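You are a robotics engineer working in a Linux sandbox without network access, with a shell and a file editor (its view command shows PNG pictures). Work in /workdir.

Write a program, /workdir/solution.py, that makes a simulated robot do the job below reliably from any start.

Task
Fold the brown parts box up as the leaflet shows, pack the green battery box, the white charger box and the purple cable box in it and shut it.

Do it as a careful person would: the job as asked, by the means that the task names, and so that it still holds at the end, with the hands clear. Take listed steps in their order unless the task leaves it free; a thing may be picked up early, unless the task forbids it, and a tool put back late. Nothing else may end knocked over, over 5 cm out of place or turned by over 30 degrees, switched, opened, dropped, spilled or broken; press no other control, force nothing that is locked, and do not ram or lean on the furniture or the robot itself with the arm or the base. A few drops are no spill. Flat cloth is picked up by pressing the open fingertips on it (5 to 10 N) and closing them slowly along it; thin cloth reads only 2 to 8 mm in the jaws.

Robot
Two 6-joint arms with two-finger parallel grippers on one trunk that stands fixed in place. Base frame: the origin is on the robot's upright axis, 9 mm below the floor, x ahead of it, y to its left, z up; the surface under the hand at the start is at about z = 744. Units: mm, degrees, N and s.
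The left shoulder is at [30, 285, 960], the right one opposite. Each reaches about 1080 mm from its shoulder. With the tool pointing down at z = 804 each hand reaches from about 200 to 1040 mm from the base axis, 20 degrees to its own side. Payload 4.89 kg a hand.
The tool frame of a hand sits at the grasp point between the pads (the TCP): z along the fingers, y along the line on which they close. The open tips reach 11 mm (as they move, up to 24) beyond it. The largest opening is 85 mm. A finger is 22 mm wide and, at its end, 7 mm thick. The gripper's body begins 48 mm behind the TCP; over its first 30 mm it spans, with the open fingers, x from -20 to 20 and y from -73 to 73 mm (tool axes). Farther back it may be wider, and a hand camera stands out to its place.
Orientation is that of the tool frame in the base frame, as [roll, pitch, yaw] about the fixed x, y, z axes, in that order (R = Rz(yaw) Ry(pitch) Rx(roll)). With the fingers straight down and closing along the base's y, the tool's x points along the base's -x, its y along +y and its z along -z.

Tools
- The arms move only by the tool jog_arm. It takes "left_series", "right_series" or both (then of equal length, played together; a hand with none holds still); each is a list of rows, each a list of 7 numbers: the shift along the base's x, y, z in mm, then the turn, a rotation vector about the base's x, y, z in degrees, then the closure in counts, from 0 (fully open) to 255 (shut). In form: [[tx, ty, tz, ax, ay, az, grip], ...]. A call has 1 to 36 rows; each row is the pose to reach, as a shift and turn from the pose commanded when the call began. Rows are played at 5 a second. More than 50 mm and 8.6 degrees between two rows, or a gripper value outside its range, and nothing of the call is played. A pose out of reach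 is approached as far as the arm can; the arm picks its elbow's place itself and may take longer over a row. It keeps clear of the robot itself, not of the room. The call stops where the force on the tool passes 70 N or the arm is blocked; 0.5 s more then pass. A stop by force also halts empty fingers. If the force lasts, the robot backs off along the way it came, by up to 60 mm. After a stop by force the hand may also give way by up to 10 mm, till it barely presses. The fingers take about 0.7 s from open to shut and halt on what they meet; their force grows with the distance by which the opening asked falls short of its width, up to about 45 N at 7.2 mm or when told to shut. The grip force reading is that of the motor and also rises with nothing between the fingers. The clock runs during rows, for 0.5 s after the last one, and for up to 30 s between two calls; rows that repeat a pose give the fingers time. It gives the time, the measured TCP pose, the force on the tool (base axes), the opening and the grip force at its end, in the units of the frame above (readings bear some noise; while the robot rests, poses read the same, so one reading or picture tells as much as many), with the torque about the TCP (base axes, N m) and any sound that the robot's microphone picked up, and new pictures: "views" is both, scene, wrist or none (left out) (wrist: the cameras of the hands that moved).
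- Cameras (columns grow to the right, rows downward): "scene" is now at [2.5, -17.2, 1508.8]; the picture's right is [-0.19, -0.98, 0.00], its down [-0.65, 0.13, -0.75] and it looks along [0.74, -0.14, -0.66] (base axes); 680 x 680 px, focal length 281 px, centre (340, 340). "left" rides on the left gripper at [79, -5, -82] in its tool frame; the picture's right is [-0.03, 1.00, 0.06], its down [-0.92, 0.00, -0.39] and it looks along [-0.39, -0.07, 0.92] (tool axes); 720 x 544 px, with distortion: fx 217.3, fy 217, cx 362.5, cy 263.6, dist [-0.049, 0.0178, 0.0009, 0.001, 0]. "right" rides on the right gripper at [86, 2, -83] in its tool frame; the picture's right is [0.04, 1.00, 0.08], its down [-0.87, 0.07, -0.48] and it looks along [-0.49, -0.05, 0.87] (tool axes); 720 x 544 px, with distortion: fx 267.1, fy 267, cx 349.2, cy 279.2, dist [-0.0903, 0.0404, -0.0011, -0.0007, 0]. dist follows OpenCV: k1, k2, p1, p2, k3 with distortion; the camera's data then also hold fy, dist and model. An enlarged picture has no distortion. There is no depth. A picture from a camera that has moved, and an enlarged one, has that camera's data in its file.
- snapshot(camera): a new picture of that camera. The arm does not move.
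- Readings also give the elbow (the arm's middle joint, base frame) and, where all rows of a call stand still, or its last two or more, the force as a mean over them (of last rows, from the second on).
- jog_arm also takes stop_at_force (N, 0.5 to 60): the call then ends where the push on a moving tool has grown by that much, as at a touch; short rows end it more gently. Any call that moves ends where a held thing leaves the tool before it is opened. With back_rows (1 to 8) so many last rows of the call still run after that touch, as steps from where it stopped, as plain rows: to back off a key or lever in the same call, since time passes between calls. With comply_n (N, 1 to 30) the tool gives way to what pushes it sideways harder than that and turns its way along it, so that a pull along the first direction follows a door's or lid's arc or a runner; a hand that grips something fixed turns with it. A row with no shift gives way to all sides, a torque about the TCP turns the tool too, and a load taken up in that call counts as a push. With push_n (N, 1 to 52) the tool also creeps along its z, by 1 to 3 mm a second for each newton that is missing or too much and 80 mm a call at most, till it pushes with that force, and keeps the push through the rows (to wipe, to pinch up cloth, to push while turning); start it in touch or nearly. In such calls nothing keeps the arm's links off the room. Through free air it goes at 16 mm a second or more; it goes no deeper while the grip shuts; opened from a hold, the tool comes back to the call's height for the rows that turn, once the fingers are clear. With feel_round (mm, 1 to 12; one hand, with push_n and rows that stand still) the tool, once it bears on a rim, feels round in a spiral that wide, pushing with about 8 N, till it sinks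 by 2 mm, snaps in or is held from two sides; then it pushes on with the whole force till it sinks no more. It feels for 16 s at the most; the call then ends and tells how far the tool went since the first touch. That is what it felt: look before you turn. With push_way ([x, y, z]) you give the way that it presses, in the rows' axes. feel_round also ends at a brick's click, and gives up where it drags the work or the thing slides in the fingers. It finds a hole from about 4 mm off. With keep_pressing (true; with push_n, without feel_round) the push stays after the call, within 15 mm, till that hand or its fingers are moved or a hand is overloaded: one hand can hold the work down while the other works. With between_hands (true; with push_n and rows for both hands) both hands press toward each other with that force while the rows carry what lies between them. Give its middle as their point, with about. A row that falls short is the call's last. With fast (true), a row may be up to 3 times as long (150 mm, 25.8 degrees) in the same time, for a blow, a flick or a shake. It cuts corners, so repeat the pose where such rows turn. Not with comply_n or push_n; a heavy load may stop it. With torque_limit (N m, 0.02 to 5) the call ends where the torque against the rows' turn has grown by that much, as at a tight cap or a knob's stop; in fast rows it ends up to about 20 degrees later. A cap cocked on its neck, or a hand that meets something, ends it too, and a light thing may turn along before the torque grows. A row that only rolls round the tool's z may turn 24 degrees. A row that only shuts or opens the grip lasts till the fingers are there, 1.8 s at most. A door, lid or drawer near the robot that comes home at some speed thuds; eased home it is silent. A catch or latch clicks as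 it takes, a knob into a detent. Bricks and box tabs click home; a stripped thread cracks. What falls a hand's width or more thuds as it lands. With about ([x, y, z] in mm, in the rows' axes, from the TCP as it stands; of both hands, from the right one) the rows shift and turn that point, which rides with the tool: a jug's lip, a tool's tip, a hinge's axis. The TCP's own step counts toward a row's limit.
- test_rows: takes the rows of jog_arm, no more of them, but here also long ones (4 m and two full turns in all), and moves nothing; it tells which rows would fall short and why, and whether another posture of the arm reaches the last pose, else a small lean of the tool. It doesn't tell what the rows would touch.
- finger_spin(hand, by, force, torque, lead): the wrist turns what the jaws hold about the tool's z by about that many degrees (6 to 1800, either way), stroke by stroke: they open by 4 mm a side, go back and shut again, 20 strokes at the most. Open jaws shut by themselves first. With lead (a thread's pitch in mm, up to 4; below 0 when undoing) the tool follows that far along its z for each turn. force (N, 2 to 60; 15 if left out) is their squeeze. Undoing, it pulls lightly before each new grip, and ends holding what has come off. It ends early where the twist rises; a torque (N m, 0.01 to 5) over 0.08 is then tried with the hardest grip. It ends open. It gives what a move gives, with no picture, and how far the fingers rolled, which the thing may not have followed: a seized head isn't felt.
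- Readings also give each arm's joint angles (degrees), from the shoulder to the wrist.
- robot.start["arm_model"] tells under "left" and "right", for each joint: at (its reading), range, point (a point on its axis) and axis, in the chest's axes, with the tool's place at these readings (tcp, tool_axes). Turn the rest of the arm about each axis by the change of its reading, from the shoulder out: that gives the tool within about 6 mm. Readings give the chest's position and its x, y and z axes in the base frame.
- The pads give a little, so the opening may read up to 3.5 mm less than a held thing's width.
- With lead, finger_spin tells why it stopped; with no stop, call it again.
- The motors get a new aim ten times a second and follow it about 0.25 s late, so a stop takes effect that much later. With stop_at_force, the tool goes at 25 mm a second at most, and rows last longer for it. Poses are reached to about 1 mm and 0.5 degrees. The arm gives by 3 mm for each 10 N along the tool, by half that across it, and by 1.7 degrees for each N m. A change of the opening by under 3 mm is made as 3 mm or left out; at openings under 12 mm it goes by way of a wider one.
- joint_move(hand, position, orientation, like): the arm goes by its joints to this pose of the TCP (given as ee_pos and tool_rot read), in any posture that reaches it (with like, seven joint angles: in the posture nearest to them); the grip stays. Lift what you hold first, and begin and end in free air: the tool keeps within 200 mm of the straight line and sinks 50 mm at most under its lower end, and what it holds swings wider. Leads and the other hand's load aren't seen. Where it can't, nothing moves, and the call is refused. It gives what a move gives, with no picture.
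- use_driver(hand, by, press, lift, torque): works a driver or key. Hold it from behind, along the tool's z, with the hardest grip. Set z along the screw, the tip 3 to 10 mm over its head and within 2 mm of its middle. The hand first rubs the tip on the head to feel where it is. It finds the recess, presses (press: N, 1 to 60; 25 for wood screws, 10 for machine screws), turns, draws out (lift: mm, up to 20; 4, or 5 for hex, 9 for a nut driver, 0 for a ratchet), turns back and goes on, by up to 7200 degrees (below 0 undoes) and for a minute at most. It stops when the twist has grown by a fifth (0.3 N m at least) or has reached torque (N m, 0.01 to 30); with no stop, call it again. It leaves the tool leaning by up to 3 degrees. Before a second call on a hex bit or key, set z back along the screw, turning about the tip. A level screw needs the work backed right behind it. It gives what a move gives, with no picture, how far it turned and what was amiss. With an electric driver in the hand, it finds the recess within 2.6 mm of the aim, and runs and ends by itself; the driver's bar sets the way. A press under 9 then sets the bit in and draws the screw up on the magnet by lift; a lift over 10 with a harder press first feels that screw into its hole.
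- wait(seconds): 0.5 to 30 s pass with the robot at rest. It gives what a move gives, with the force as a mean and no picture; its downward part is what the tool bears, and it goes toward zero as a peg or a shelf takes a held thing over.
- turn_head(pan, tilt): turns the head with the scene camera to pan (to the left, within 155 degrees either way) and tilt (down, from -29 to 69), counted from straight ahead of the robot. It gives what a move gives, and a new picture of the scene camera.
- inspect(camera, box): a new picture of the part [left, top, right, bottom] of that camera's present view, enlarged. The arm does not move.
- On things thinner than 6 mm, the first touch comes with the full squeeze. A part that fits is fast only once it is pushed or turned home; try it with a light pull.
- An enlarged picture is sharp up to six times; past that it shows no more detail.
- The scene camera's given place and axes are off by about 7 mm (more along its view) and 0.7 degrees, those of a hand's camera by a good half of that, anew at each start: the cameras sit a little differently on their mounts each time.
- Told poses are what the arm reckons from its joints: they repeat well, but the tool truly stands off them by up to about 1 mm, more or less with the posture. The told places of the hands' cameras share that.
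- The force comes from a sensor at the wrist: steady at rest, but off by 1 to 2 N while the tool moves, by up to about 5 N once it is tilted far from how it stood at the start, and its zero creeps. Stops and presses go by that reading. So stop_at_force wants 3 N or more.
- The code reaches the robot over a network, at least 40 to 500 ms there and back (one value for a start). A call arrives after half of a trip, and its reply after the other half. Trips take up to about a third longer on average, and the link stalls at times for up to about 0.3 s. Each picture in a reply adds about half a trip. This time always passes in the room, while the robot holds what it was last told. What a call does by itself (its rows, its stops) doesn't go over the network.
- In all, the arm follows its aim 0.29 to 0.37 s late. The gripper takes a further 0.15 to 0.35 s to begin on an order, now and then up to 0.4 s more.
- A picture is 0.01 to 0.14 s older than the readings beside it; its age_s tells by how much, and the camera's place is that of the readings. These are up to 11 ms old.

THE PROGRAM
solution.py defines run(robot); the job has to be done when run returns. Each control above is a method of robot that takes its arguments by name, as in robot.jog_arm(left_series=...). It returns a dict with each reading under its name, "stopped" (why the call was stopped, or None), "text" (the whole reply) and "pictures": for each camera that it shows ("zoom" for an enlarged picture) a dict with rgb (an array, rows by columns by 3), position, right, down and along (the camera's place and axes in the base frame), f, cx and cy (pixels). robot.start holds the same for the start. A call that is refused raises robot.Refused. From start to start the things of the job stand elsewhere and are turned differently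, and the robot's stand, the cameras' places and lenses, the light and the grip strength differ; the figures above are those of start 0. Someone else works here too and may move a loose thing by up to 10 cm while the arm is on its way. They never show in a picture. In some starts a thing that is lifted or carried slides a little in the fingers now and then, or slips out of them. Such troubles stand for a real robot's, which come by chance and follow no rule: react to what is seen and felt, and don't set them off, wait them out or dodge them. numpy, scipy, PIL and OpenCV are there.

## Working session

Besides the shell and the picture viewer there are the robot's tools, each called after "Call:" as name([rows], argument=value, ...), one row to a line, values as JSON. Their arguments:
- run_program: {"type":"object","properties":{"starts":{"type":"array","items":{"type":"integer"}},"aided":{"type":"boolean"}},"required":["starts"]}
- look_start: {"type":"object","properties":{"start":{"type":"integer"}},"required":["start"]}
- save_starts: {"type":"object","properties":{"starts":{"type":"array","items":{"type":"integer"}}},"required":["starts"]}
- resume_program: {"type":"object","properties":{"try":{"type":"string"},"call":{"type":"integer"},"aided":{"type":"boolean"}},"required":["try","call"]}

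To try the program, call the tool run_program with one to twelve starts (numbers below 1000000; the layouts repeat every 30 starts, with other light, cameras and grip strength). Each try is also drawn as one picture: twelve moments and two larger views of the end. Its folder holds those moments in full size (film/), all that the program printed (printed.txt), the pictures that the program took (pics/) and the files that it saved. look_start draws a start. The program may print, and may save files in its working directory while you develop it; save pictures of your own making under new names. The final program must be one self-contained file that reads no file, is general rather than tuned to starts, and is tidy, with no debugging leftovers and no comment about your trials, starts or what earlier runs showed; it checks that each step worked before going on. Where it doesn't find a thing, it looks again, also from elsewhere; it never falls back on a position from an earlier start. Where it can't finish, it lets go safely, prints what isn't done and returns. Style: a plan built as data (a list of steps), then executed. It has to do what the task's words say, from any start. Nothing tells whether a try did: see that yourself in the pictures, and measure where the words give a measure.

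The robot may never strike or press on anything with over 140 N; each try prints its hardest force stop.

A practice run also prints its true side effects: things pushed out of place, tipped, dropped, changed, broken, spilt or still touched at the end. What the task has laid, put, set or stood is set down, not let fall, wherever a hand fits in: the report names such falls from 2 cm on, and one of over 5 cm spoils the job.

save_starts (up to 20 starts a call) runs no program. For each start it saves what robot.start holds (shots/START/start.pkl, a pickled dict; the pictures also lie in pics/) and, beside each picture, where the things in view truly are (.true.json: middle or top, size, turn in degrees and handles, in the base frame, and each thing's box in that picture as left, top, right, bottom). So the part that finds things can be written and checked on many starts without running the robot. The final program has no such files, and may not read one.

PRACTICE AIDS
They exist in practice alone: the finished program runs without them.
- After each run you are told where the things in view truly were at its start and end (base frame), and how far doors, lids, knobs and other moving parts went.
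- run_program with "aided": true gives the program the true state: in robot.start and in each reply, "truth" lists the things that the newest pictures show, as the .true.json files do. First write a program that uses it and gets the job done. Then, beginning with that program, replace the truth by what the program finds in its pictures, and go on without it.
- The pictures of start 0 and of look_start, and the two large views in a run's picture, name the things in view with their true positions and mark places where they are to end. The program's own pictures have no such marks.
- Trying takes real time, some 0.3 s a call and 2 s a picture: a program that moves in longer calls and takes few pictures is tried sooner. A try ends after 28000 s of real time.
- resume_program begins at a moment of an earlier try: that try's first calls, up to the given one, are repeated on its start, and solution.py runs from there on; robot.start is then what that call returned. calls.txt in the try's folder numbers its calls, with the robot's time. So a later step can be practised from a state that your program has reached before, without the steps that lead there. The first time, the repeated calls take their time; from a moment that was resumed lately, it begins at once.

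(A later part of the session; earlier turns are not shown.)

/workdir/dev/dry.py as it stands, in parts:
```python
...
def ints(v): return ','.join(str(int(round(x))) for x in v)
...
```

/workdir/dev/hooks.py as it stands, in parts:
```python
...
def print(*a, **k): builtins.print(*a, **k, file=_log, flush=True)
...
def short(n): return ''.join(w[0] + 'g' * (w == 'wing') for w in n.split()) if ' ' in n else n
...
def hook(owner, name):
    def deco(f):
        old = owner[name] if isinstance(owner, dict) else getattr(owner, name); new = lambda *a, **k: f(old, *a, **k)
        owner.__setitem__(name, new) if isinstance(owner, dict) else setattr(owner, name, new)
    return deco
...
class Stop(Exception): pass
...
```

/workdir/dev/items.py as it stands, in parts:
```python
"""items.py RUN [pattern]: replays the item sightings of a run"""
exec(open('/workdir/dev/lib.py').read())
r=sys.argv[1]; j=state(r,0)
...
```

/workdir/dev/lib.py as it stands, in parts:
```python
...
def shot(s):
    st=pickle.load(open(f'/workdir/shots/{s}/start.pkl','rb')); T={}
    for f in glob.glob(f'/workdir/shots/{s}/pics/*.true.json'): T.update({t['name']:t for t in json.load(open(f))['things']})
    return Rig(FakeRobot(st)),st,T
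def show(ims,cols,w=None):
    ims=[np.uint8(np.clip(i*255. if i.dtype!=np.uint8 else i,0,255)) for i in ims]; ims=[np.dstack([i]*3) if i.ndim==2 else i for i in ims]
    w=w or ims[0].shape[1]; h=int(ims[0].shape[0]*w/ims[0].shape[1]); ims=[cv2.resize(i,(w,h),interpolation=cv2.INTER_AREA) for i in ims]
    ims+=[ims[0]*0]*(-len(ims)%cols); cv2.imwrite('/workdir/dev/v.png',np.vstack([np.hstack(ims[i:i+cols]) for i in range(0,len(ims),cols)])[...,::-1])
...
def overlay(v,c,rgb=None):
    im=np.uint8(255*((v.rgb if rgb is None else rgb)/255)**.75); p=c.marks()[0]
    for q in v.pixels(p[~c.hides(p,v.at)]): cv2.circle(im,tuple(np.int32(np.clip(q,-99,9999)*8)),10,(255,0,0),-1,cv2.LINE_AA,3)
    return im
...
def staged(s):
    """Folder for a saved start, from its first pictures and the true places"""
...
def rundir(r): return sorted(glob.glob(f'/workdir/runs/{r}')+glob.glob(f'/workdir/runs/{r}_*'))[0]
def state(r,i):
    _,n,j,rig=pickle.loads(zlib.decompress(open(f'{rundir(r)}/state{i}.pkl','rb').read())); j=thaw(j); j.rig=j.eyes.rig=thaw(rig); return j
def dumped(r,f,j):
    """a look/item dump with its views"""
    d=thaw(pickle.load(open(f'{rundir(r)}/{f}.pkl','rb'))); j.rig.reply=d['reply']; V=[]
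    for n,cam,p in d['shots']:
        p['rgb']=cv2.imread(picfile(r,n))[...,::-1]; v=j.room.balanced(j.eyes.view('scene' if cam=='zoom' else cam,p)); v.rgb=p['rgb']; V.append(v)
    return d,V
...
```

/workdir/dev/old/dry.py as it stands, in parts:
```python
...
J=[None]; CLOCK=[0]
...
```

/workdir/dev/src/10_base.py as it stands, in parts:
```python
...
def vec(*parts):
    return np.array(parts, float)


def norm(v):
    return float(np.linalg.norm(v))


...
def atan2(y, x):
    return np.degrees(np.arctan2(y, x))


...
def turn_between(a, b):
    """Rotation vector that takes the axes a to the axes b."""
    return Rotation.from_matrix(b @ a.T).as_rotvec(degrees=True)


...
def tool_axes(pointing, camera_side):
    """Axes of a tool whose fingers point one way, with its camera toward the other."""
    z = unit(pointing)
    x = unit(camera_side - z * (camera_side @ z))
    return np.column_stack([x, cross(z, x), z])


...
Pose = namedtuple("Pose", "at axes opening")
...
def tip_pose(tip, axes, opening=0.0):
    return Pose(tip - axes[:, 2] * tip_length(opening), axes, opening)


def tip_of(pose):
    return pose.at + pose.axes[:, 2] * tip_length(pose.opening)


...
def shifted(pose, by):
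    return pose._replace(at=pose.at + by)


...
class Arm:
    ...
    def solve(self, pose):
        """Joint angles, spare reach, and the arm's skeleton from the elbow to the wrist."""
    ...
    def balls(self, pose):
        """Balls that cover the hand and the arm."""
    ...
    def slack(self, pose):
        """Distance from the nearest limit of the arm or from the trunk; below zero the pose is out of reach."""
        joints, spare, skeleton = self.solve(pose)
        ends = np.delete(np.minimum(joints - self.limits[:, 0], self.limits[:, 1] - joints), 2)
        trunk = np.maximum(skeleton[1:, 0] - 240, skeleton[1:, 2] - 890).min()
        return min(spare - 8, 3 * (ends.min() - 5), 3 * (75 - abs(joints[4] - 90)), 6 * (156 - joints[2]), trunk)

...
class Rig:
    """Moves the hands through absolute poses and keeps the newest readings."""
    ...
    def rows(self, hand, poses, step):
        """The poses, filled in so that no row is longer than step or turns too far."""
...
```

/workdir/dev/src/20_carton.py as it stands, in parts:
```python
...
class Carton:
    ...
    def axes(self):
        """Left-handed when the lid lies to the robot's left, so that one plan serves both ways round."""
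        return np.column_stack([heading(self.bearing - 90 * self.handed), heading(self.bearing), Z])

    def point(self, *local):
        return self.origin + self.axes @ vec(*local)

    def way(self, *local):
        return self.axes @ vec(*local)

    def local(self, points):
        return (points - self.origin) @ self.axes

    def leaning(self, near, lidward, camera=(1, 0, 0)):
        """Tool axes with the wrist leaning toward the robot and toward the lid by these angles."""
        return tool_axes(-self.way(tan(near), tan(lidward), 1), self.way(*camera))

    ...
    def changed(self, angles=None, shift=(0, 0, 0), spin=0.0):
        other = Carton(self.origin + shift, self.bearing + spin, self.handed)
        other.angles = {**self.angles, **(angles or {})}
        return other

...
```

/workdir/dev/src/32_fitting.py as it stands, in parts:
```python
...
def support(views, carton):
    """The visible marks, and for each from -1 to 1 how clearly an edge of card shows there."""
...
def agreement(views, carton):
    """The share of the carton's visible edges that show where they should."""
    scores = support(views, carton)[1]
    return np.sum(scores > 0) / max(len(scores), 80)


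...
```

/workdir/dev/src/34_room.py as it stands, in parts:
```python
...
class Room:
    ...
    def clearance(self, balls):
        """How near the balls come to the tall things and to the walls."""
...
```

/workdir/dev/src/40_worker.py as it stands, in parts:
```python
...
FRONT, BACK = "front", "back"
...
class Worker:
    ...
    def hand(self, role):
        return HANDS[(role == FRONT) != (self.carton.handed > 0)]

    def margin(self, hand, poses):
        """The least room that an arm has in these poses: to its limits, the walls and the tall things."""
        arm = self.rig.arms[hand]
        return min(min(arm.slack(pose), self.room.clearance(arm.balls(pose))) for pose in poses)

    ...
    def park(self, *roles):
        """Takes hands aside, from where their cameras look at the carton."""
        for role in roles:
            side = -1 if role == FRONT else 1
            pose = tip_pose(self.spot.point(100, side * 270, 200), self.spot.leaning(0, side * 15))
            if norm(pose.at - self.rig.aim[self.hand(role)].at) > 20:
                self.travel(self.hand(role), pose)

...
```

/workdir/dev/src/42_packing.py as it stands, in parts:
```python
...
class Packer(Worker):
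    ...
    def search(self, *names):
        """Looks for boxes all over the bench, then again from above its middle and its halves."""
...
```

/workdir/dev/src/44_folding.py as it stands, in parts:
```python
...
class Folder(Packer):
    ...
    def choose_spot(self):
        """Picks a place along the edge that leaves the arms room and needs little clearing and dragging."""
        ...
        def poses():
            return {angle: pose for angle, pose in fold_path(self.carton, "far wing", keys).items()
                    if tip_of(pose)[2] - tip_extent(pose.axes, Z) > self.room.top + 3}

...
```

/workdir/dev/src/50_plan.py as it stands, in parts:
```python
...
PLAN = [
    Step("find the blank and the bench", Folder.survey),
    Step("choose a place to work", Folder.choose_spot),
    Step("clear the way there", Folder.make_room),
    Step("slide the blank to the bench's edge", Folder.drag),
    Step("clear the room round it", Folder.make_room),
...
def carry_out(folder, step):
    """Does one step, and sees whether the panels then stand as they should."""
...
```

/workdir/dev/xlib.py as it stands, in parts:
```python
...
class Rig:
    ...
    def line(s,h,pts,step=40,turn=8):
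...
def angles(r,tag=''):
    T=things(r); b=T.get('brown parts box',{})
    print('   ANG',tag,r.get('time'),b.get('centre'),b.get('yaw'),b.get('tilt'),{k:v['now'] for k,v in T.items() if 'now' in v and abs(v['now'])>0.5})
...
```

```bash
cd /workdir
cat > dev/window.py <<'E'
"""window.py S...: least room and slack of the plan's poses against the spot's place along the edge"""
import sys; ARGS=sys.argv[1:]; sys.argv=['x','0']
exec(open('/workdir/dev/dry.py').read())
POSES=[]; STEP=[0]
def play(rig,paths,step=45.,**o):
    j=J[0]
    for h,p in paths.items():
        R=rig.rows(h,p,step); rig.aim[h]=R[-1]; s=j.spot
        for q in (R if not TRAVEL[0] else R[-3:]): POSES.append((STEP[0],FRONT if h==j.hand(FRONT) else BACK,s.local(q.at),s.axes.T@q.axes[:,2],s.axes.T@q.axes[:,0],q.opening))
Rig.play=play
J[0]=None; j=staged(0); J[0]=j; j.room.from_tall[:]=500; j.choose_spot(); j.carton=j.spot.changed()
for i,step in list(enumerate(PLAN))[5:]:
    if step.skill.__name__=='pack': continue
    STEP[0]=i; j.rig.clicks=2
    if i==18: j.carton=j.carton.changed(shift=j.carton.way(5,0,0),spin=3*j.carton.handed)
    carry_out(j,step)
KEEP=[]
for p in POSES:
    if not any(q[:2]==p[:2] and norm(q[2]-p[2])+230*norm(q[3]-p[3])<22 for q in KEEP): KEEP.append(p)
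print(len(KEEP),'poses')
for s in map(int,ARGS):
    J[0]=None; j=staged(s); J[0]=j; j.room.from_tall[:]=500
    try: j.choose_spot()
    except Trouble: pass
    print(s,'edge %.0f'%-j.room.local(vec(0,0,0))[0],end=': ')
    for off in eval(os.environ.get('OFFS','(-30,0,30,60,90)')):
        sp=j.spot.changed(shift=j.room.leftward*off); R=[]
        for i,role,at,z,x,o in KEEP:
            p=Pose(sp.point(*at),tool_axes(sp.way(*z),sp.way(*x)),o); arm=j.rig.arms[j.hand(role)]
            R.append((j.room.clearance(arm.balls(p)),arm.slack(p),f'{role[0]}{i}'+('@'+ints(sp.local(tip_of(p))))*('V' in os.environ)))
        a=min(R); b=min(R,key=lambda r:r[1]); print(f'{off:+d}: r{a[0]:.0f}{a[2]} s{b[1]:.0f}{b[2]}',end=' | ')
    print()
E
time (for g in "19 22 23" "28 29 10" "12 18 20" "1 13 16" "21 26 0"; do python3 dev/window.py $g > /tmp/w_${g// /_}.txt & done; wait); cat /tmp/w_*.txt | grep -v poses; nproc
```

```text
12 edge 574: -30: r218b24 s-17b16 | +0: r231b24 s-16b16 | +30: r243b24 s-14b16 | +60: r255b24 s-12b16 | +90: r268b24 s-11f10 | 
18 edge 581: -30: r137b24 s-0b16 | +0: r151b24 s2b16 | +30: r166b24 s1f11 | +60: r181b24 s-12b7 | +90: r196b24 s-31b7 | 
20 edge 575: -30: r-20b18 s-20b19 | +0: r0b18 s-14b16 | +30: r16b24 s-13b16 | +60: r28b24 s-13b16 | +90: r39b24 s-12b16 | 
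19 edge 618: -30: r-17b24 s35b16 | +0: r-5b24 s20f10 | +30: r8b24 s6f10 | +60: r21b24 s-7f10 | +90: r34b24 s-18f10 | 
22 edge 598: -30: r-15b24 s13b16 | +0: r-3b24 s13b16 | +30: r9b24 s11f10 | +60: r22b24 s-2f10 | +90: r34b24 s-14f10 | 
23 edge 572: -30: r-37b18 s-2b16 | +0: r-18b18 s-3b16 | +30: r3b18 s-9f10 | +60: r16b24 s-28f10 | +90: r28b24 s-46f10 | 
1 edge 637: -30: r19f12 s32b16 | +0: r32f12 s21b16 | +30: r45f12 s9b16 | +60: r59f12 s-4f24 | +90: r73f12 s-22f24 | 
13 edge 613: -30: r42f12 s30b16 | +0: r55f12 s21b16 | +30: r68f12 s11b16 | +60: r81f12 s1b16 | +90: r86f9 s-8b16 | 
16 edge 587: -30: r51f12 s1b16 | +0: r64f12 s1b16 | +30: r77f12 s-1b19 | +60: r89f12 s-14b19 | +90: r98f10 s-25b19 | 
21 edge 622: -30: r44f12 s33b7 | +0: r56f12 s37b16 | +30: r70f12 s27b16 | +60: r83f12 s18b16 | +90: r96f12 s9b16 | 
26 edge 600: -30: r-53b24 s-385f11 | +0: r-41b24 s-270f11 | +30: r-32b24 s-225f11 | +60: r-16b24 s-193f11 | +90: r-3b24 s-181b7 | 
0 edge 617: -30: r-5b18 s17b16 | +0: r15b24 s27b16 | +30: r28b24 s30b16 | +60: r41b24 s30b16 | +90: r54b24 s27f10 | 
28 edge 574: -30: r-42b18 s-11b16 | +0: r-25b24 s-11b16 | +30: r-13b24 s-14f10 | +60: r-1b24 s-29f10 | +90: r11b24 s-41f10 | 
29 edge 596: -30: r-16b24 s11b16 | +0: r-4b24 s10b16 | +30: r8b24 s7f10 | +60: r20b24 s-7f10 | +90: r32b24 s-19f10 | 
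10 edge 571: -30: r148b24 s-6b16 | +0: r159b5 s-2b16 | +30: r171b5 s2b16 | +60: r183b5 s5b7 | +90: r196b16 s-14b7 | 
2
real	0m17.206s
user	0m31.196s
sys	0m2.309s
```

```bash
cd /workdir; cat > /tmp/b.py <<'E'
import sys; sys.argv=['x']
exec(open('/workdir/dev/window.py').read())
for s,off in ((28,45),(23,45)):
    J[0]=None; j=staged(s); J[0]=j; j.room.from_tall[:]=500; j.choose_spot(); sp=j.spot.changed(shift=j.room.leftward*off); print(s,ints(sp.origin),round(sp.bearing))
    worst={}
    for i,role,at,z,x,o in KEEP:
        p=Pose(sp.point(*at),tool_axes(sp.way(*z),sp.way(*x)),o); arm=j.rig.arms[j.hand(role)]; b=arm.balls(p)
        r=[j.room.clearance(q[None]) for q in b]; jn,spare,sk=arm.solve(p); lean=ints([atan2(-z[0],-z[2]),atan2(-z[1],-z[2])])
        if min(r)<worst.get((i,role,'room'),(30,))[0]: worst[i,role,'room']=(min(r),ints(sp.local(tip_of(p))),lean,'ball',np.argmin(r)-18,ints(np.array(j.room.local(b[np.argmin(r),:3]))-(0,j.room.ends[0])),int(b[np.argmin(r),2]))
        if arm.slack(p)<worst.get((i,role,'slack'),(15,))[0]: worst[i,role,'slack']=(arm.slack(p),ints(sp.local(tip_of(p))),lean,ints(jn),[ints(q) for q in sk[1:]])
    for k,v in worst.items(): print('  ',*k,'%.0f'%v[0],*v[1:])
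E
python3 /tmp/b.py; cat dev/x2.py; python3 - <<'E'
import pickle
d=pickle.load(open(sorted(__import__('glob').glob('/workdir/runs/021*/body.pkl'))[0],'rb')); print(len(d)); print(str(d[0])[:900])
E
```

```text
307 poses
28 624,113,730 -88
   5 back slack -2 180,45,-24 36,15 44,48,123,206,103,42 ['331,-155,858', '238,-59,858', '296,-2,916']
   6 back slack 3 175,45,-21 36,15 44,48,122,206,103,42 ['336,-155,861', '243,-58,861', '301,-2,919']
   10 front slack -22 116,-174,-34 38,-30 -21,59,151,239,55,0 ['218,480,838', '266,355,838', '347,386,887']
   11 front slack 3 120,-120,8 38,-30 -9,49,151,235,61,12 ['243,450,871', '265,318,871', '346,331,929']
   16 back slack -12 126,115,7 64,10 44,62,120,241,122,27 ['321,-170,767', '228,-73,767', '265,-38,853']
   18 back room 13 60,339,2 33,23 ball 18 -256,194 1281
   24 back room -7 -87,306,118 -4,52 ball 18 -267,176 1288
23 621,85,737 -84
   5 back slack -2 180,45,-24 36,15 39,46,129,212,98,36 ['323,-203,863', '238,-100,863', '300,-49,923']
   6 back slack 3 175,45,-21 36,15 39,46,128,211,98,35 ['328,-203,866', '243,-99,866', '305,-49,926']
   10 front slack -19 116,-174,-34 38,-30 -12,60,151,247,62,12 ['221,455,836', '250,324,836', '329,341,894']
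   11 front slack 13 120,-120,8 38,-30 0,48,150,238,69,23 ['253,421,872', '254,287,872', '331,287,936']
   16 back slack -6 126,115,7 64,10 38,62,126,249,114,22 ['316,-221,772', '234,-115,772', '272,-86,860']
   18 back room 14 60,339,2 33,23 ball 9 -272,176 902
   24 back room 10 -87,306,81 -4,52 ball 18 -268,194 1263
@hook(Folder,'choose_spot')
def _(old,j):
    try: old(j)
    except Trouble as t: print(t)
    if j.room.local(vec(0,0,0))[0]<-600: return
    rng=np.random.default_rng(0); out=[]; j.park(FRONT,BACK); h='right'; arm=j.rig.arms[h]; o=j.rig.aim[h]
    while len(out)<200:
        p=tip_pose(vec(rng.uniform(420,580),rng.uniform(-350,60),rng.uniform(690,790)),j.spot.leaning(rng.uniform(30,74),rng.uniform(0,30)))
        sk=arm.solve(p)[2]
        if not -70<arm.slack(p)<10 or arm.solve(p)[0][2]>156: continue
        rows=[[*(q.at-o.at).tolist(),*turn_between(o.axes,q.axes).tolist(),255] for q in (shifted(p,vec(150,0,60)),p)]
        out.append((tuple(p),sk,arm.solve(p)[0],j.rig.robot.test_rows(right_series=rows)['text']))
    pickle.dump(out,open('body.pkl','wb'))
260
((array([347.67203452, 121.57494793, 902.59664657]), array([[-0.93452508, -0.01698796,  0.35549161],
       [ 0.06603373,  0.97323982,  0.22009953],
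       [-0.34971763,  0.22916297, -0.90839524]]), 0.0), array([[ 145.8439974 , -306.49544239, 1360.62273893],
       [ 312.97397332,  -85.90240665, 1082.9925106 ],
       [ 206.12897777,   -4.95242801, 1082.9925106 ],
       [ 261.63000779,   68.30277729, 1122.46165939]]), array([ 52.85099647,  19.54056296, 115.54981969, 158.33157733,
        98.65213645,  52.541145  ]), 'every row is in reach')
```

```bash
cd /workdir; cat dev/build.py; cat > dev/x2.py <<'E'
@hook(globals(),'carry_out')
def _(old,j,step):
    if step.skill.__name__!='make_room': return old(j,step)
    rng=np.random.default_rng(0); out=[]; j.park(FRONT,BACK); h='right'; arm=j.rig.arms[h]; o=j.rig.aim[h]
    while len(out)<420:
        p=tip_pose(vec(rng.uniform(380,580),rng.uniform(-420,120),rng.uniform(690,790)),j.spot.leaning(rng.uniform(25,74),rng.uniform(0,35)))
        sk=arm.solve(p)[2]
        if not -90<arm.slack(p)<10 or arm.solve(p)[0][2]>162: continue
        rows=[[*(q.at-o.at).tolist(),*turn_between(o.axes,q.axes).tolist(),255] for q in (shifted(p,vec(150,0,60)),p)]
        out.append((tuple(p),sk,arm.solve(p)[0],j.rig.robot.test_rows(right_series=rows)['text']))
    pickle.dump(out,open('body.pkl','wb')); raise Stop()
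E
python3 dev/build.py --extra dev/x2.py
```

```text
#!/usr/bin/env python3
"""build.py [--final] [--resume RUNDIRPREFIX STEP] [--stop STEP] [--marks] [--truth] [--extra file]"""
import argparse,glob,base64,pickle,zlib
a=argparse.ArgumentParser(); a.add_argument('--final',action='store_true'); a.add_argument('--truth',action='store_true'); a.add_argument('--resume',nargs=2); a.add_argument('--stop',type=int); a.add_argument('--marks',action='store_true'); a.add_argument('--extra')
a=a.parse_args()
s=''.join(open(f).read() for f in sorted(glob.glob('/workdir/dev/src/*.py')))
if not a.final:
    st=None
    if a.resume:
        d=sorted(glob.glob(f'/workdir/runs/{a.resume[0]}*'))[0]; raw=open(f'{d}/state{a.resume[1]}.pkl','rb').read(); st=base64.b64encode(raw).decode()
        print('resume',d.split('/')[-1],'call',pickle.loads(zlib.decompress(raw))[1],len(st))
    s+=f"\nSTATE={st!r}\nSTOP={a.stop!r}\nTRUTH={a.truth}\nDEVMARKS={a.marks}\n"+open('/workdir/dev/hooks.py').read()
    if a.extra: s+=open(a.extra).read()
compile(s,'solution.py','exec'); open('/workdir/solution.py','w').write(s)
```

Call:
run_program(starts=[20], aided=true)

```text
start 20: the program ran to its end; ended at 95 s after 435 calls; force stops 0; side effects: none; picture: runs/030_start20/film.png
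truly, at the start (base frame, mm): brown parts box middle [828.0, -22.0, 734.0], turned -178.0 degrees; green battery box middle [874.0, 253.0, 741.0], turned -45.0 degrees; brown parts box inside top [828.0, -23.0, 735.0], turned -178.0 degrees; white charger box middle [895.0, -402.0, 745.0], turned -114.0 degrees; purple cable box middle [663.0, -482.0, 742.0], turned 123.0 degrees; brown parts box right front ear middle [698.0, 81.0, 734.0], turned to -0.0 degrees (shut 90.0, open 0.0); brown parts box right side middle [701.0, -25.0, 734.0], turned to 0.0 degrees (shut 90.0, open 0.0); brown parts box right lid wing middle [716.0, -236.0, 734.0], turned to 0.0 degrees (shut 90.0, open 0.0); brown parts box wall top middle [824.0, 112.0, 734.0], turned to -0.0 degrees (shut 90.0, open 0.0); brown parts box inner wall middle [823.0, 140.0, 734.0], turned to -0.0 degrees (shut 90.0, open 0.0); brown parts box front wall middle [825.0, 84.0, 734.0], turned to -0.0 degrees (shut 90.0, open 0.0); brown parts box right back ear middle [704.0, -130.0, 734.0], turned to 0.0 degrees (shut 90.0, open 0.0); brown parts box lid flap middle [836.0, -327.0, 734.0], turned to 0.0 degrees (shut 90.0, open 0.0)
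truly, at the end (base frame, mm): brown parts box middle [828.0, -22.0, 734.0], turned -178.0 degrees; green battery box middle [874.0, 253.0, 741.0], turned -45.0 degrees; brown parts box inside top [828.0, -23.0, 735.0], turned -178.0 degrees; purple cable box middle [663.0, -482.0, 742.0], turned 123.0 degrees; brown parts box right lid wing middle [716.0, -236.0, 734.0], turned to 0.0 degrees (shut 90.0, open 0.0); brown parts box right back ear middle [704.0, -130.0, 734.0], turned to 0.0 degrees (shut 90.0, open 0.0); brown parts box right side middle [701.0, -25.0, 734.0], turned to 0.0 degrees (shut 90.0, open 0.0); brown parts box right front ear middle [698.0, 81.0, 734.0], turned to 0.0 degrees (shut 90.0, open 0.0); brown parts box lid middle [834.0, -229.0, 734.0], turned to -0.0 degrees (shut 90.0, open 0.0); brown parts box back wall middle [831.0, -127.0, 734.0], turned to 0.0 degrees (shut 90.0, open 0.0); brown parts box lid flap middle [836.0, -327.0, 734.0], turned to 0.0 degrees (shut 90.0, open 0.0); brown parts box inner wall middle [823.0, 140.0, 734.0], turned to -0.0 degrees (shut 90.0, open 0.0); brown parts box wall top middle [824.0, 113.0, 734.0], turned to -0.0 degrees (shut 90.0, open 0.0); brown parts box front wall middle [825.0, 84.0, 734.0], turned to 0.0 degrees (shut 90.0, open 0.0)
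truly, parts that move: brown parts box right front ear turns from 90 (shut) to 0 (open) degrees: -0 at the start, -0 to -0 on the way, 0 at the end; brown parts box right side turns from 90 (shut) to 0 (open) degrees: 0 at the start, 0 to 0 on the way, 0 at the end; brown parts box right lid wing turns from 90 (shut) to 0 (open) degrees: 0 at the start, 0 to 0 on the way, 0 at the end; brown parts box wall top turns from 90 (shut) to 0 (open) degrees: -0 at the start, -0 to -0 on the way, -0 at the end; brown parts box inner wall turns from 90 (shut) to 0 (open) degrees: -0 at the start, -0 to -0 on the way, -0 at the end; brown parts box front wall turns from 90 (shut) to 0 (open) degrees: -0 at the start, -0 to -0 on the way, 0 at the end; brown parts box right back ear turns from 90 (shut) to 0 (open) degrees: 0 at the start, 0 to 0 on the way, 0 at the end; brown parts box lid flap turns from 90 (shut) to 0 (open) degrees: 0 at the start, 0 to 0 on the way, 0 at the end
```

```bash
cd /workdir; cat > /tmp/c.py <<'E'
exec(open('/workdir/dev/lib.py').read())
import re,collections
D=pickle.load(open('runs/030_start20/body.pkl','rb'))+pickle.load(open(glob.glob('runs/021*/body.pkl')[0],'rb'))
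print(collections.Counter(re.sub(r'-?[\d.]+','N',d[3])[:150] for d in D).most_common(8))
im=np.full((700,1300,3),255,np.uint8)
for p,sk,jn,t in D:
    ok='every row' in t
    if jn[2]>156: continue
    for k,(pt,ox) in enumerate(((sk[2],0),)):
        col=(0,160,0) if ok else (255,0,0)
        if pt[2]<900: cv2.circle(im,(int(330+pt[1]*1.0),int(690-2.2*pt[0])),3,col,-1)
        cv2.circle(im,(int(700+(pt[2]-700)*1.2),int(690-2.2*pt[0])),3,col,-1)
for x in (100,150,200,240): cv2.line(im,(0,int(690-2.2*x)),(1300,int(690-2.2*x)),(150,150,150)); cv2.putText(im,str(x),(0,int(690-2.2*x)),0,.5,(0,0,0))
for y in range(-300,301,100): cv2.putText(im,str(y),(330+y-10,695),0,.5,(0,0,0))
for z in range(700,1200,100): cv2.putText(im,str(z),(int(700+(z-700)*1.2)-10,695),0,.5,(0,0,0))
show([im],1,1000)
print([(round(d[2][2]),'every row' in d[3]) for d in D if d[2][2]>154 and d[1][1:,0].min()>200])
E
python3 /tmp/c.py
```

```text
[('every row is in reach', 429), ("right hand would fall short: row N (row N: the arm would meet the robot's body; short by N mm and N degrees; no clear posture reaches the last pose fr", 177), ('right hand would fall short: row N (row N: joint N at its end (N is at the shoulder); short by N mm and N degrees; another posture of the arm reaches ', 37), ("right hand would fall short: row N (row N: the arm would meet the robot's body; short by N mm and N degrees; another posture of the arm reaches the la", 28), ('right hand would fall short: row N (row N: joint N at its end (N is at the shoulder); short by N mm and N degrees; no clear posture reaches the last p', 9)]
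[(155, True), (157, True), (155, True), (155, True), (158, True), (155, True), (158, True), (157, False), (158, True), (155, True), (157, True), (155, True), (156, True), (158, True), (156, True), (154, True), (159, True), (158, True), (155, True), (155, True)]
```

View /workdir/dev/v.png

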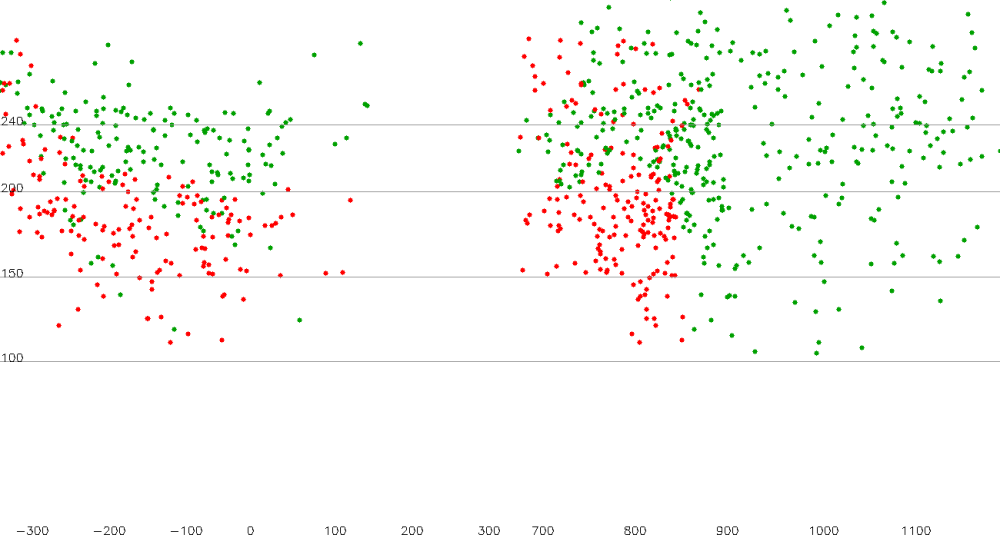

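```bash
cd /workdir; cat > /tmp/c.py <<'E'
exec(open('/workdir/dev/lib.py').read())
import re,collections
D=pickle.load(open('runs/030_start20/body.pkl','rb'))+pickle.load(open(glob.glob('runs/021*/body.pkl')[0],'rb'))
J=[d for d in D if 'at its end' in d[3]]; print(collections.Counter(re.search(r'joint \d',d[3])[0] for d in J), sorted(round(d[2][2]) for d in J)[:12], sorted(round(d[2][3]) for d in J)[:12])
rig=shot(20)[0]; print(rig.arms['right'].limits.tolist())
B=[d for d in D if 'body' in d[3]]
for d in sorted(B,key=lambda d:-np.maximum(d[1][1:,0]-205,d[1][1:,2]-855).min())[:14]: print([ints(s) for s in d[1][1:]],ints(d[2]),re.search(r'short by \S+',d[3])[0])
E
python3 /tmp/c.py
```

```text
Counter({'joint 4': 46}) [130, 131, 132, 132, 132, 133, 133, 134, 135, 135, 135, 136] [275, 275, 276, 278, 280, 280, 280, 281, 281, 281, 283, 283]
[[-170.0, 170.0], [-95.0, 112.0], [2.0, 164.0], [-66.0, 273.0], [-170.0, 170.0], [-175.0, 175.0]]
['117,-466,1062', '201,-361,1062', '274,-419,1098'] -39,-31,163,153,69,-34 short by 21.0
['126,-483,1080', '219,-387,1080', '286,-451,1043'] -44,-30,159,108,64,-49 short by 18.0
['169,-468,1030', '224,-346,1030', '308,-384,1067'] -24,-7,161,176,67,-17 short by 6.0
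['179,-394,1021', '151,-263,1021', '232,-246,1078'] 12,-4,161,192,88,15 short by 14.0
['119,-445,1008', '172,-322,1008', '253,-357,1055'] -23,-7,170,190,54,-6 short by 37.0
['102,-462,1006', '197,-367,1006', '266,-436,1023'] -45,-7,171,174,84,-46 short by 63.0
['120,-475,1007', '211,-376,1007', '284,-443,1001'] -42,-4,168,161,71,-43 short by 48.0
['129,-525,999', '241,-451,999', '293,-531,1028'] -57,6,162,185,34,-34 short by 16.0
['117,-543,984', '239,-487,984', '281,-578,984'] -65,13,161,174,43,-57 short by 16.0
['170,-374,982', '118,-250,982', '155,-235,1074'] 23,13,164,243,106,18 short by 44.0
['182,-481,978', '242,-361,978', '323,-402,1022'] -27,15,161,202,77,-23 short by 11.0
['105,-505,974', '223,-442,974', '269,-528,998'] -62,18,167,200,35,-44 short by 47.0
['198,-421,967', '199,-287,967', '298,-288,983'] -1,20,161,191,56,4 short by 14.0
['150,-444,957', '184,-315,957', '273,-339,997'] -15,29,168,220,64,-5 short by 43.0
```

```bash
cd /workdir; cat > /tmp/c.py <<'E'
exec(open('/workdir/dev/lib.py').read())
import re,collections
D=pickle.load(open('runs/030_start20/body.pkl','rb'))+pickle.load(open(glob.glob('runs/021*/body.pkl')[0],'rb'))
B=[d for d in D if 'body' in d[3] and d[2][2]<=156 and d[2][3]<270]
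for d in sorted(B,key=lambda d:-np.maximum(d[1][1:,0]-205,d[1][1:,2]-855).min())[:8]: print([ints(s) for s in d[1][1:]],ints(d[2]),re.search(r'short by \S+',d[3])[0])
for r in ('028_start20','028_start1'):
    j=state(r,0); T=shot(int(r.split('start')[1]))[2]; print(list(T)[:30] if r.endswith('20') else '')
E
python3 /tmp/c.py
```

```text
['166,-527,873', '261,-432,873', '330,-502,889'] -45,53,156,218,46,-32 short by 6.0
['219,-434,843', '231,-301,843', '289,-306,924'] -5,59,152,266,71,18 short by 8.0
['218,-510,805', '285,-394,805', '350,-431,871'] -30,65,146,252,56,-7 short by 4.0
['213,-522,824', '287,-411,824', '343,-448,898'] -34,61,148,257,51,-4 short by 5.0
['213,-467,861', '252,-339,861', '316,-358,936'] -17,55,154,256,64,2 short by 3.0
['213,-483,792', '264,-359,792', '319,-382,872'] -22,70,147,270,65,-4 short by 11.0
['282,-282,825', '211,-168,825', '276,-128,890'] 32,54,138,233,112,24 short by 8.0
['210,-421,808', '210,-287,808', '280,-287,880'] 0,69,150,265,74,15 short by 19.0
['brown parts box', 'green battery box', 'brown parts box inside', 'white charger box', 'purple cable box', 'brown parts box right front ear', 'brown parts box right side', 'brown parts box right lid wing', 'brown parts box wall top', 'brown parts box inner wall', 'brown parts box front wall', 'brown parts box right back ear', 'brown parts box lid flap']
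```

```bash
cd /workdir; for d in runs/029* runs/028*; do echo $d $(grep -A3 '^\[4 ' $d/log.txt | grep look | head -2 | tr -s ' ' | tr '\n' '|') $(grep -A2 '^\[17 ' $d/log.txt | grep look| head -1); done; cat dev/sub.py; sed -n 1,40p runs/029_start47/log.txt | cut -c1-100 | tr '\n' '|'
```

```text
runs/029_start37 look 80 a90 fs=11| look 94 a90 ns=75| look 252 a93 iw=98 bw=24 flap=52 nfe=99
runs/029_start42 look 74 a89 fs=9| look 88 a87 ns=75| look 270 a94 flap=53 ffe=88
runs/029_start47 look 73 a79 fs=4| look 96 a78 fs=10| look 269 a90 flap=52 nfe=98
runs/029_start53 look 83 a93 fs=12| look 97 a93 ns=78|
runs/029_start55 look 130 a93 fs=11| look 144 a91 ns=74| look 304 a96 bw=23 flap=52 nfe=82
runs/029_start57 look 119 a91 fs=11| look 133 a93 ns=77| look 291 a94 flap=52 nfe=86
runs/029_start58 look 74 a93 fs=11| look 88 a94 ns=75|
runs/028_start1 look 90 a91 fs=12| look 104 a94 ns=78 nfe=-8 nbe=-8| look 263 a96 flap=50
runs/028_start20 look 89 a90 fs=12| look 103 a92 ns=77 nfe=-6 nbe=-6| look 262 a92 flap=50
def sub(f,a,b,n=1):
    import glob
    f=glob.glob('/workdir/dev/src/'+f+'*')[0]; s=open(f).read(); assert s.count(a)>=1,(f,a); open(f,'w').write(s.replace(a,b) if n==0 else s.replace(a,b,n))
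def between(f,a,b,new):
    import glob
    f=glob.glob('/workdir/dev/src/'+f+'*')[0]; s=open(f).read(); i=s.index(a); j=s.index(b,i+1) if b else len(s); open(f,'w').write(s[:i]+new+s[j:])
[0 survey 13 t24] top 733.3/0 edge 601,-5 walls 1 handed 1|[1 choose_spot 13 t24] spot 656,12 -90 from 819,32 259 aside []|[2 make_room 19 t31] |  look 35 a97 mv 3,-1,0|[3 drag 51 t67] |[4 make_room 57 t71] |  look 73 a79 fs=4|break the far side's crease: the far side stands at 4 degrees|  look 96 a78 fs=10|[5 break_far_side 96 t134] |  look 100 a86 fs=14|  look 110 a89 ns=76|[6 sweep 110 t158] |  look 117 a88 fs=74|[7 sweep 117 t175] |  look 133 a62 ns=73 nfe=72 fs=78|[8 fold_ear 133 t203] |  look 140 a63 fs=74 ffe=72|[9 fold_ear 140 t221] |  look 156 a70 wt=57|[10 lift 156 t249] |  look 172 a71 fw=47 wt=47|[11 lift 172 t275] |  look 178 a86 fs=71|   STOP 189 stopped in row 3 (left hand): the held thing left the tool; the commanded pose i|  look 202 a85 fw=89 wt=75 iw=102 ns=90 nfe=91 fs=88 ffe=95|[12 roll_front_wall 202 t334] |   NOTE 208 heard click, click|  look 213 a86 wt=81 iw=96 nfe=95|[13 seat_tabs 213 t352] |  look 217 a94 wt=77 iw=101|  look 227 a84 nbe=90|[14 fold_ear 227 t375] |  look 234 a85 fbe=90|[15 fold_ear 234 t391] |  look 243 a86 bw=27|[16 lift_back_wall 243 t410] |  look 255 a94 mv 9,-2,3 floor=24 fw=86 wt=74 fwg=53|  look 261 a92 bw=24 fwg=93|[17 fold_far_wing 261 t448] |
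```

```bash
cd /workdir
cat > dev/ov.py <<'E'
"""ov.py RUN lookNNN: overlay of a look"""
exec(open('/workdir/dev/lib.py').read())
j=state(sys.argv[1],0); d,V=dumped(sys.argv[1],sys.argv[2],j)
print([round(agreement([v],d['got']),2) for v in V],[len(support([v],d['got'])[1]) for v in V],{short(k):round(a) for k,a in d['got'].angles.items() if abs(a)>2})
show([cv2.copyMakeBorder(overlay(v,d['got']),0,max(0,v.rgb.shape[1]-v.rgb.shape[0]),0,0,0) for v in V],3,500)
E
python3 dev/ov.py 029_start47 look133
```

```text
[np.float64(0.92), np.float64(0.7), np.float64(0.0)] [263, 270, 160] {'ns': 73, 'nfe': 72, 'fs': 78}
```

View /workdir/dev/v.png

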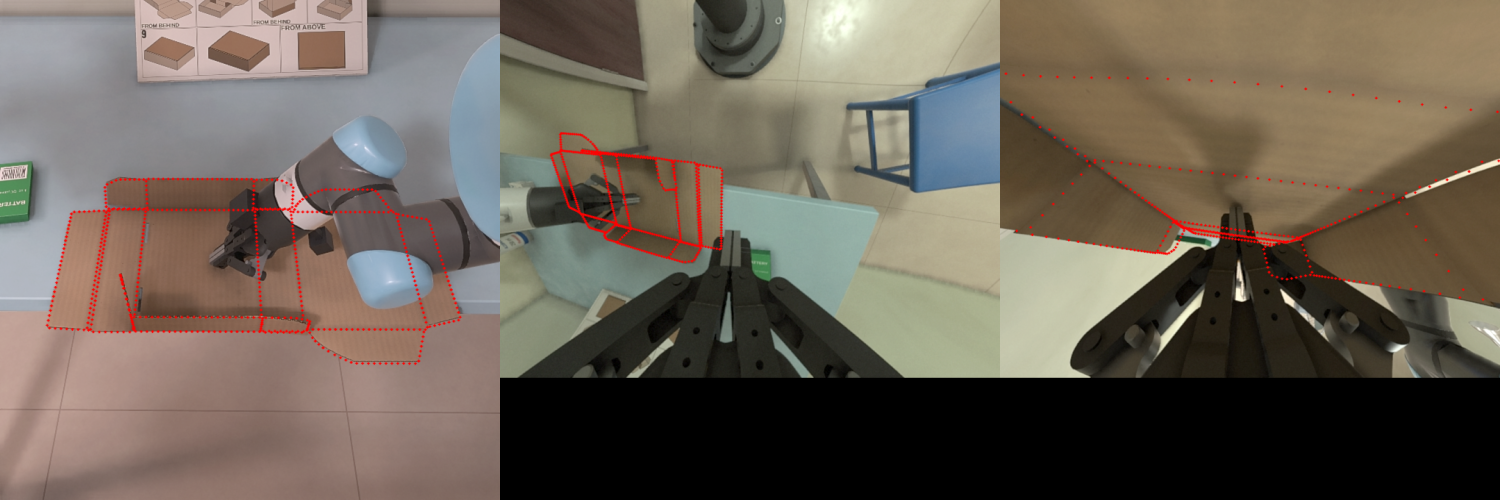

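```bash
cd /workdir; cat > /tmp/d.py <<'E'
exec(open('/workdir/dev/lib.py').read())
for r in ('029_start47','029_start55'):
    j=state(r,0); out={}
    for f in sorted(glob.glob(rundir(r)+'/look*.pkl'))[::2]:
        d,V=dumped(r,f.split('/')[-1][:-4],j)
        for v in V:
            R,G,B=np.log(cv2.GaussianBlur(np.float32(v.rgb),(0,0),.9)+4)[5,5]; off=vec(R-B,G-(R+B)/2,(R+G+B)/3)-v.tones[5,5]
            out.setdefault(v.camera,[]).append(ints(off*100))
    print(r,j.room.card*100)
    for k,v in out.items(): print(' ',k,' '.join(v))
E
python3 /tmp/d.py
```

```text
029_start47 [ 68.4  -2.9 -37. ]
  scene -9,-1,490 -7,-1,482 -7,-1,482 -7,-1,486 -8,-1,486 -7,-1,486 -8,-1,487 -5,-1,482 -5,-1,482 -5,-1,482 -6,-1,486 -7,-1,486 -8,-1,487 -7,-1,484 -8,-1,489 -8,-1,489 -7,-1,484 -8,-1,484 -5,-2,485 -4,-2,481 -7,-1,487
  left -11,14,495 -7,13,478 -7,13,472 -10,14,469 -8,13,468 -7,13,471 -5,12,490 -9,14,466 -10,14,464 -9,14,463 -10,14,466 -10,14,467 57,11,418 57,11,412 -6,13,483 -4,12,476 -10,14,463 -12,14,496 -13,14,465 -13,14,469 -10,14,475
  right -14,10,475 -9,9,490 -9,9,489 -11,9,489 -14,9,488 -12,9,475 -12,9,479 68,10,409 -9,9,495 -8,9,489 -9,9,476 -11,9,487 -13,9,488 -12,9,481 -13,9,479 -13,9,476 -12,9,479 -16,10,479 -15,10,503 -11,9,489 -13,9,480
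029_start55 [68.9  1.4 -5.7]
  scene -21,10,479 -23,10,480 -23,10,480 -22,10,483 -21,10,483 -21,10,484 -21,10,481 -20,10,484 -21,10,484 -21,10,483 -21,10,483 -21,10,485 -21,10,479 -21,10,481 -22,10,481 -22,10,482 -21,10,484 -22,10,484 -22,10,484 -22,10,484 -22,10,484
  left -21,3,478 -18,3,471 -17,3,467 -15,2,471 -15,2,462 -18,3,468 -16,2,488 -17,3,458 -19,3,461 -18,3,470 -19,3,476 -19,3,465 -15,2,468 60,5,445 -20,3,483 -16,2,478 -16,2,469 -18,3,468 -18,3,461 -17,3,470 -16,2,469
  right -27,12,466 -29,12,476 -29,12,468 -26,11,475 -26,12,470 -30,12,476 -30,12,472 -27,11,472 44,14,420 43,14,401 43,14,442 -30,12,477 -30,12,479 -31,12,478 -25,10,487 -31,12,470 -30,12,468 -31,12,469 -31,12,470 -31,12,470 -31,12,473
```

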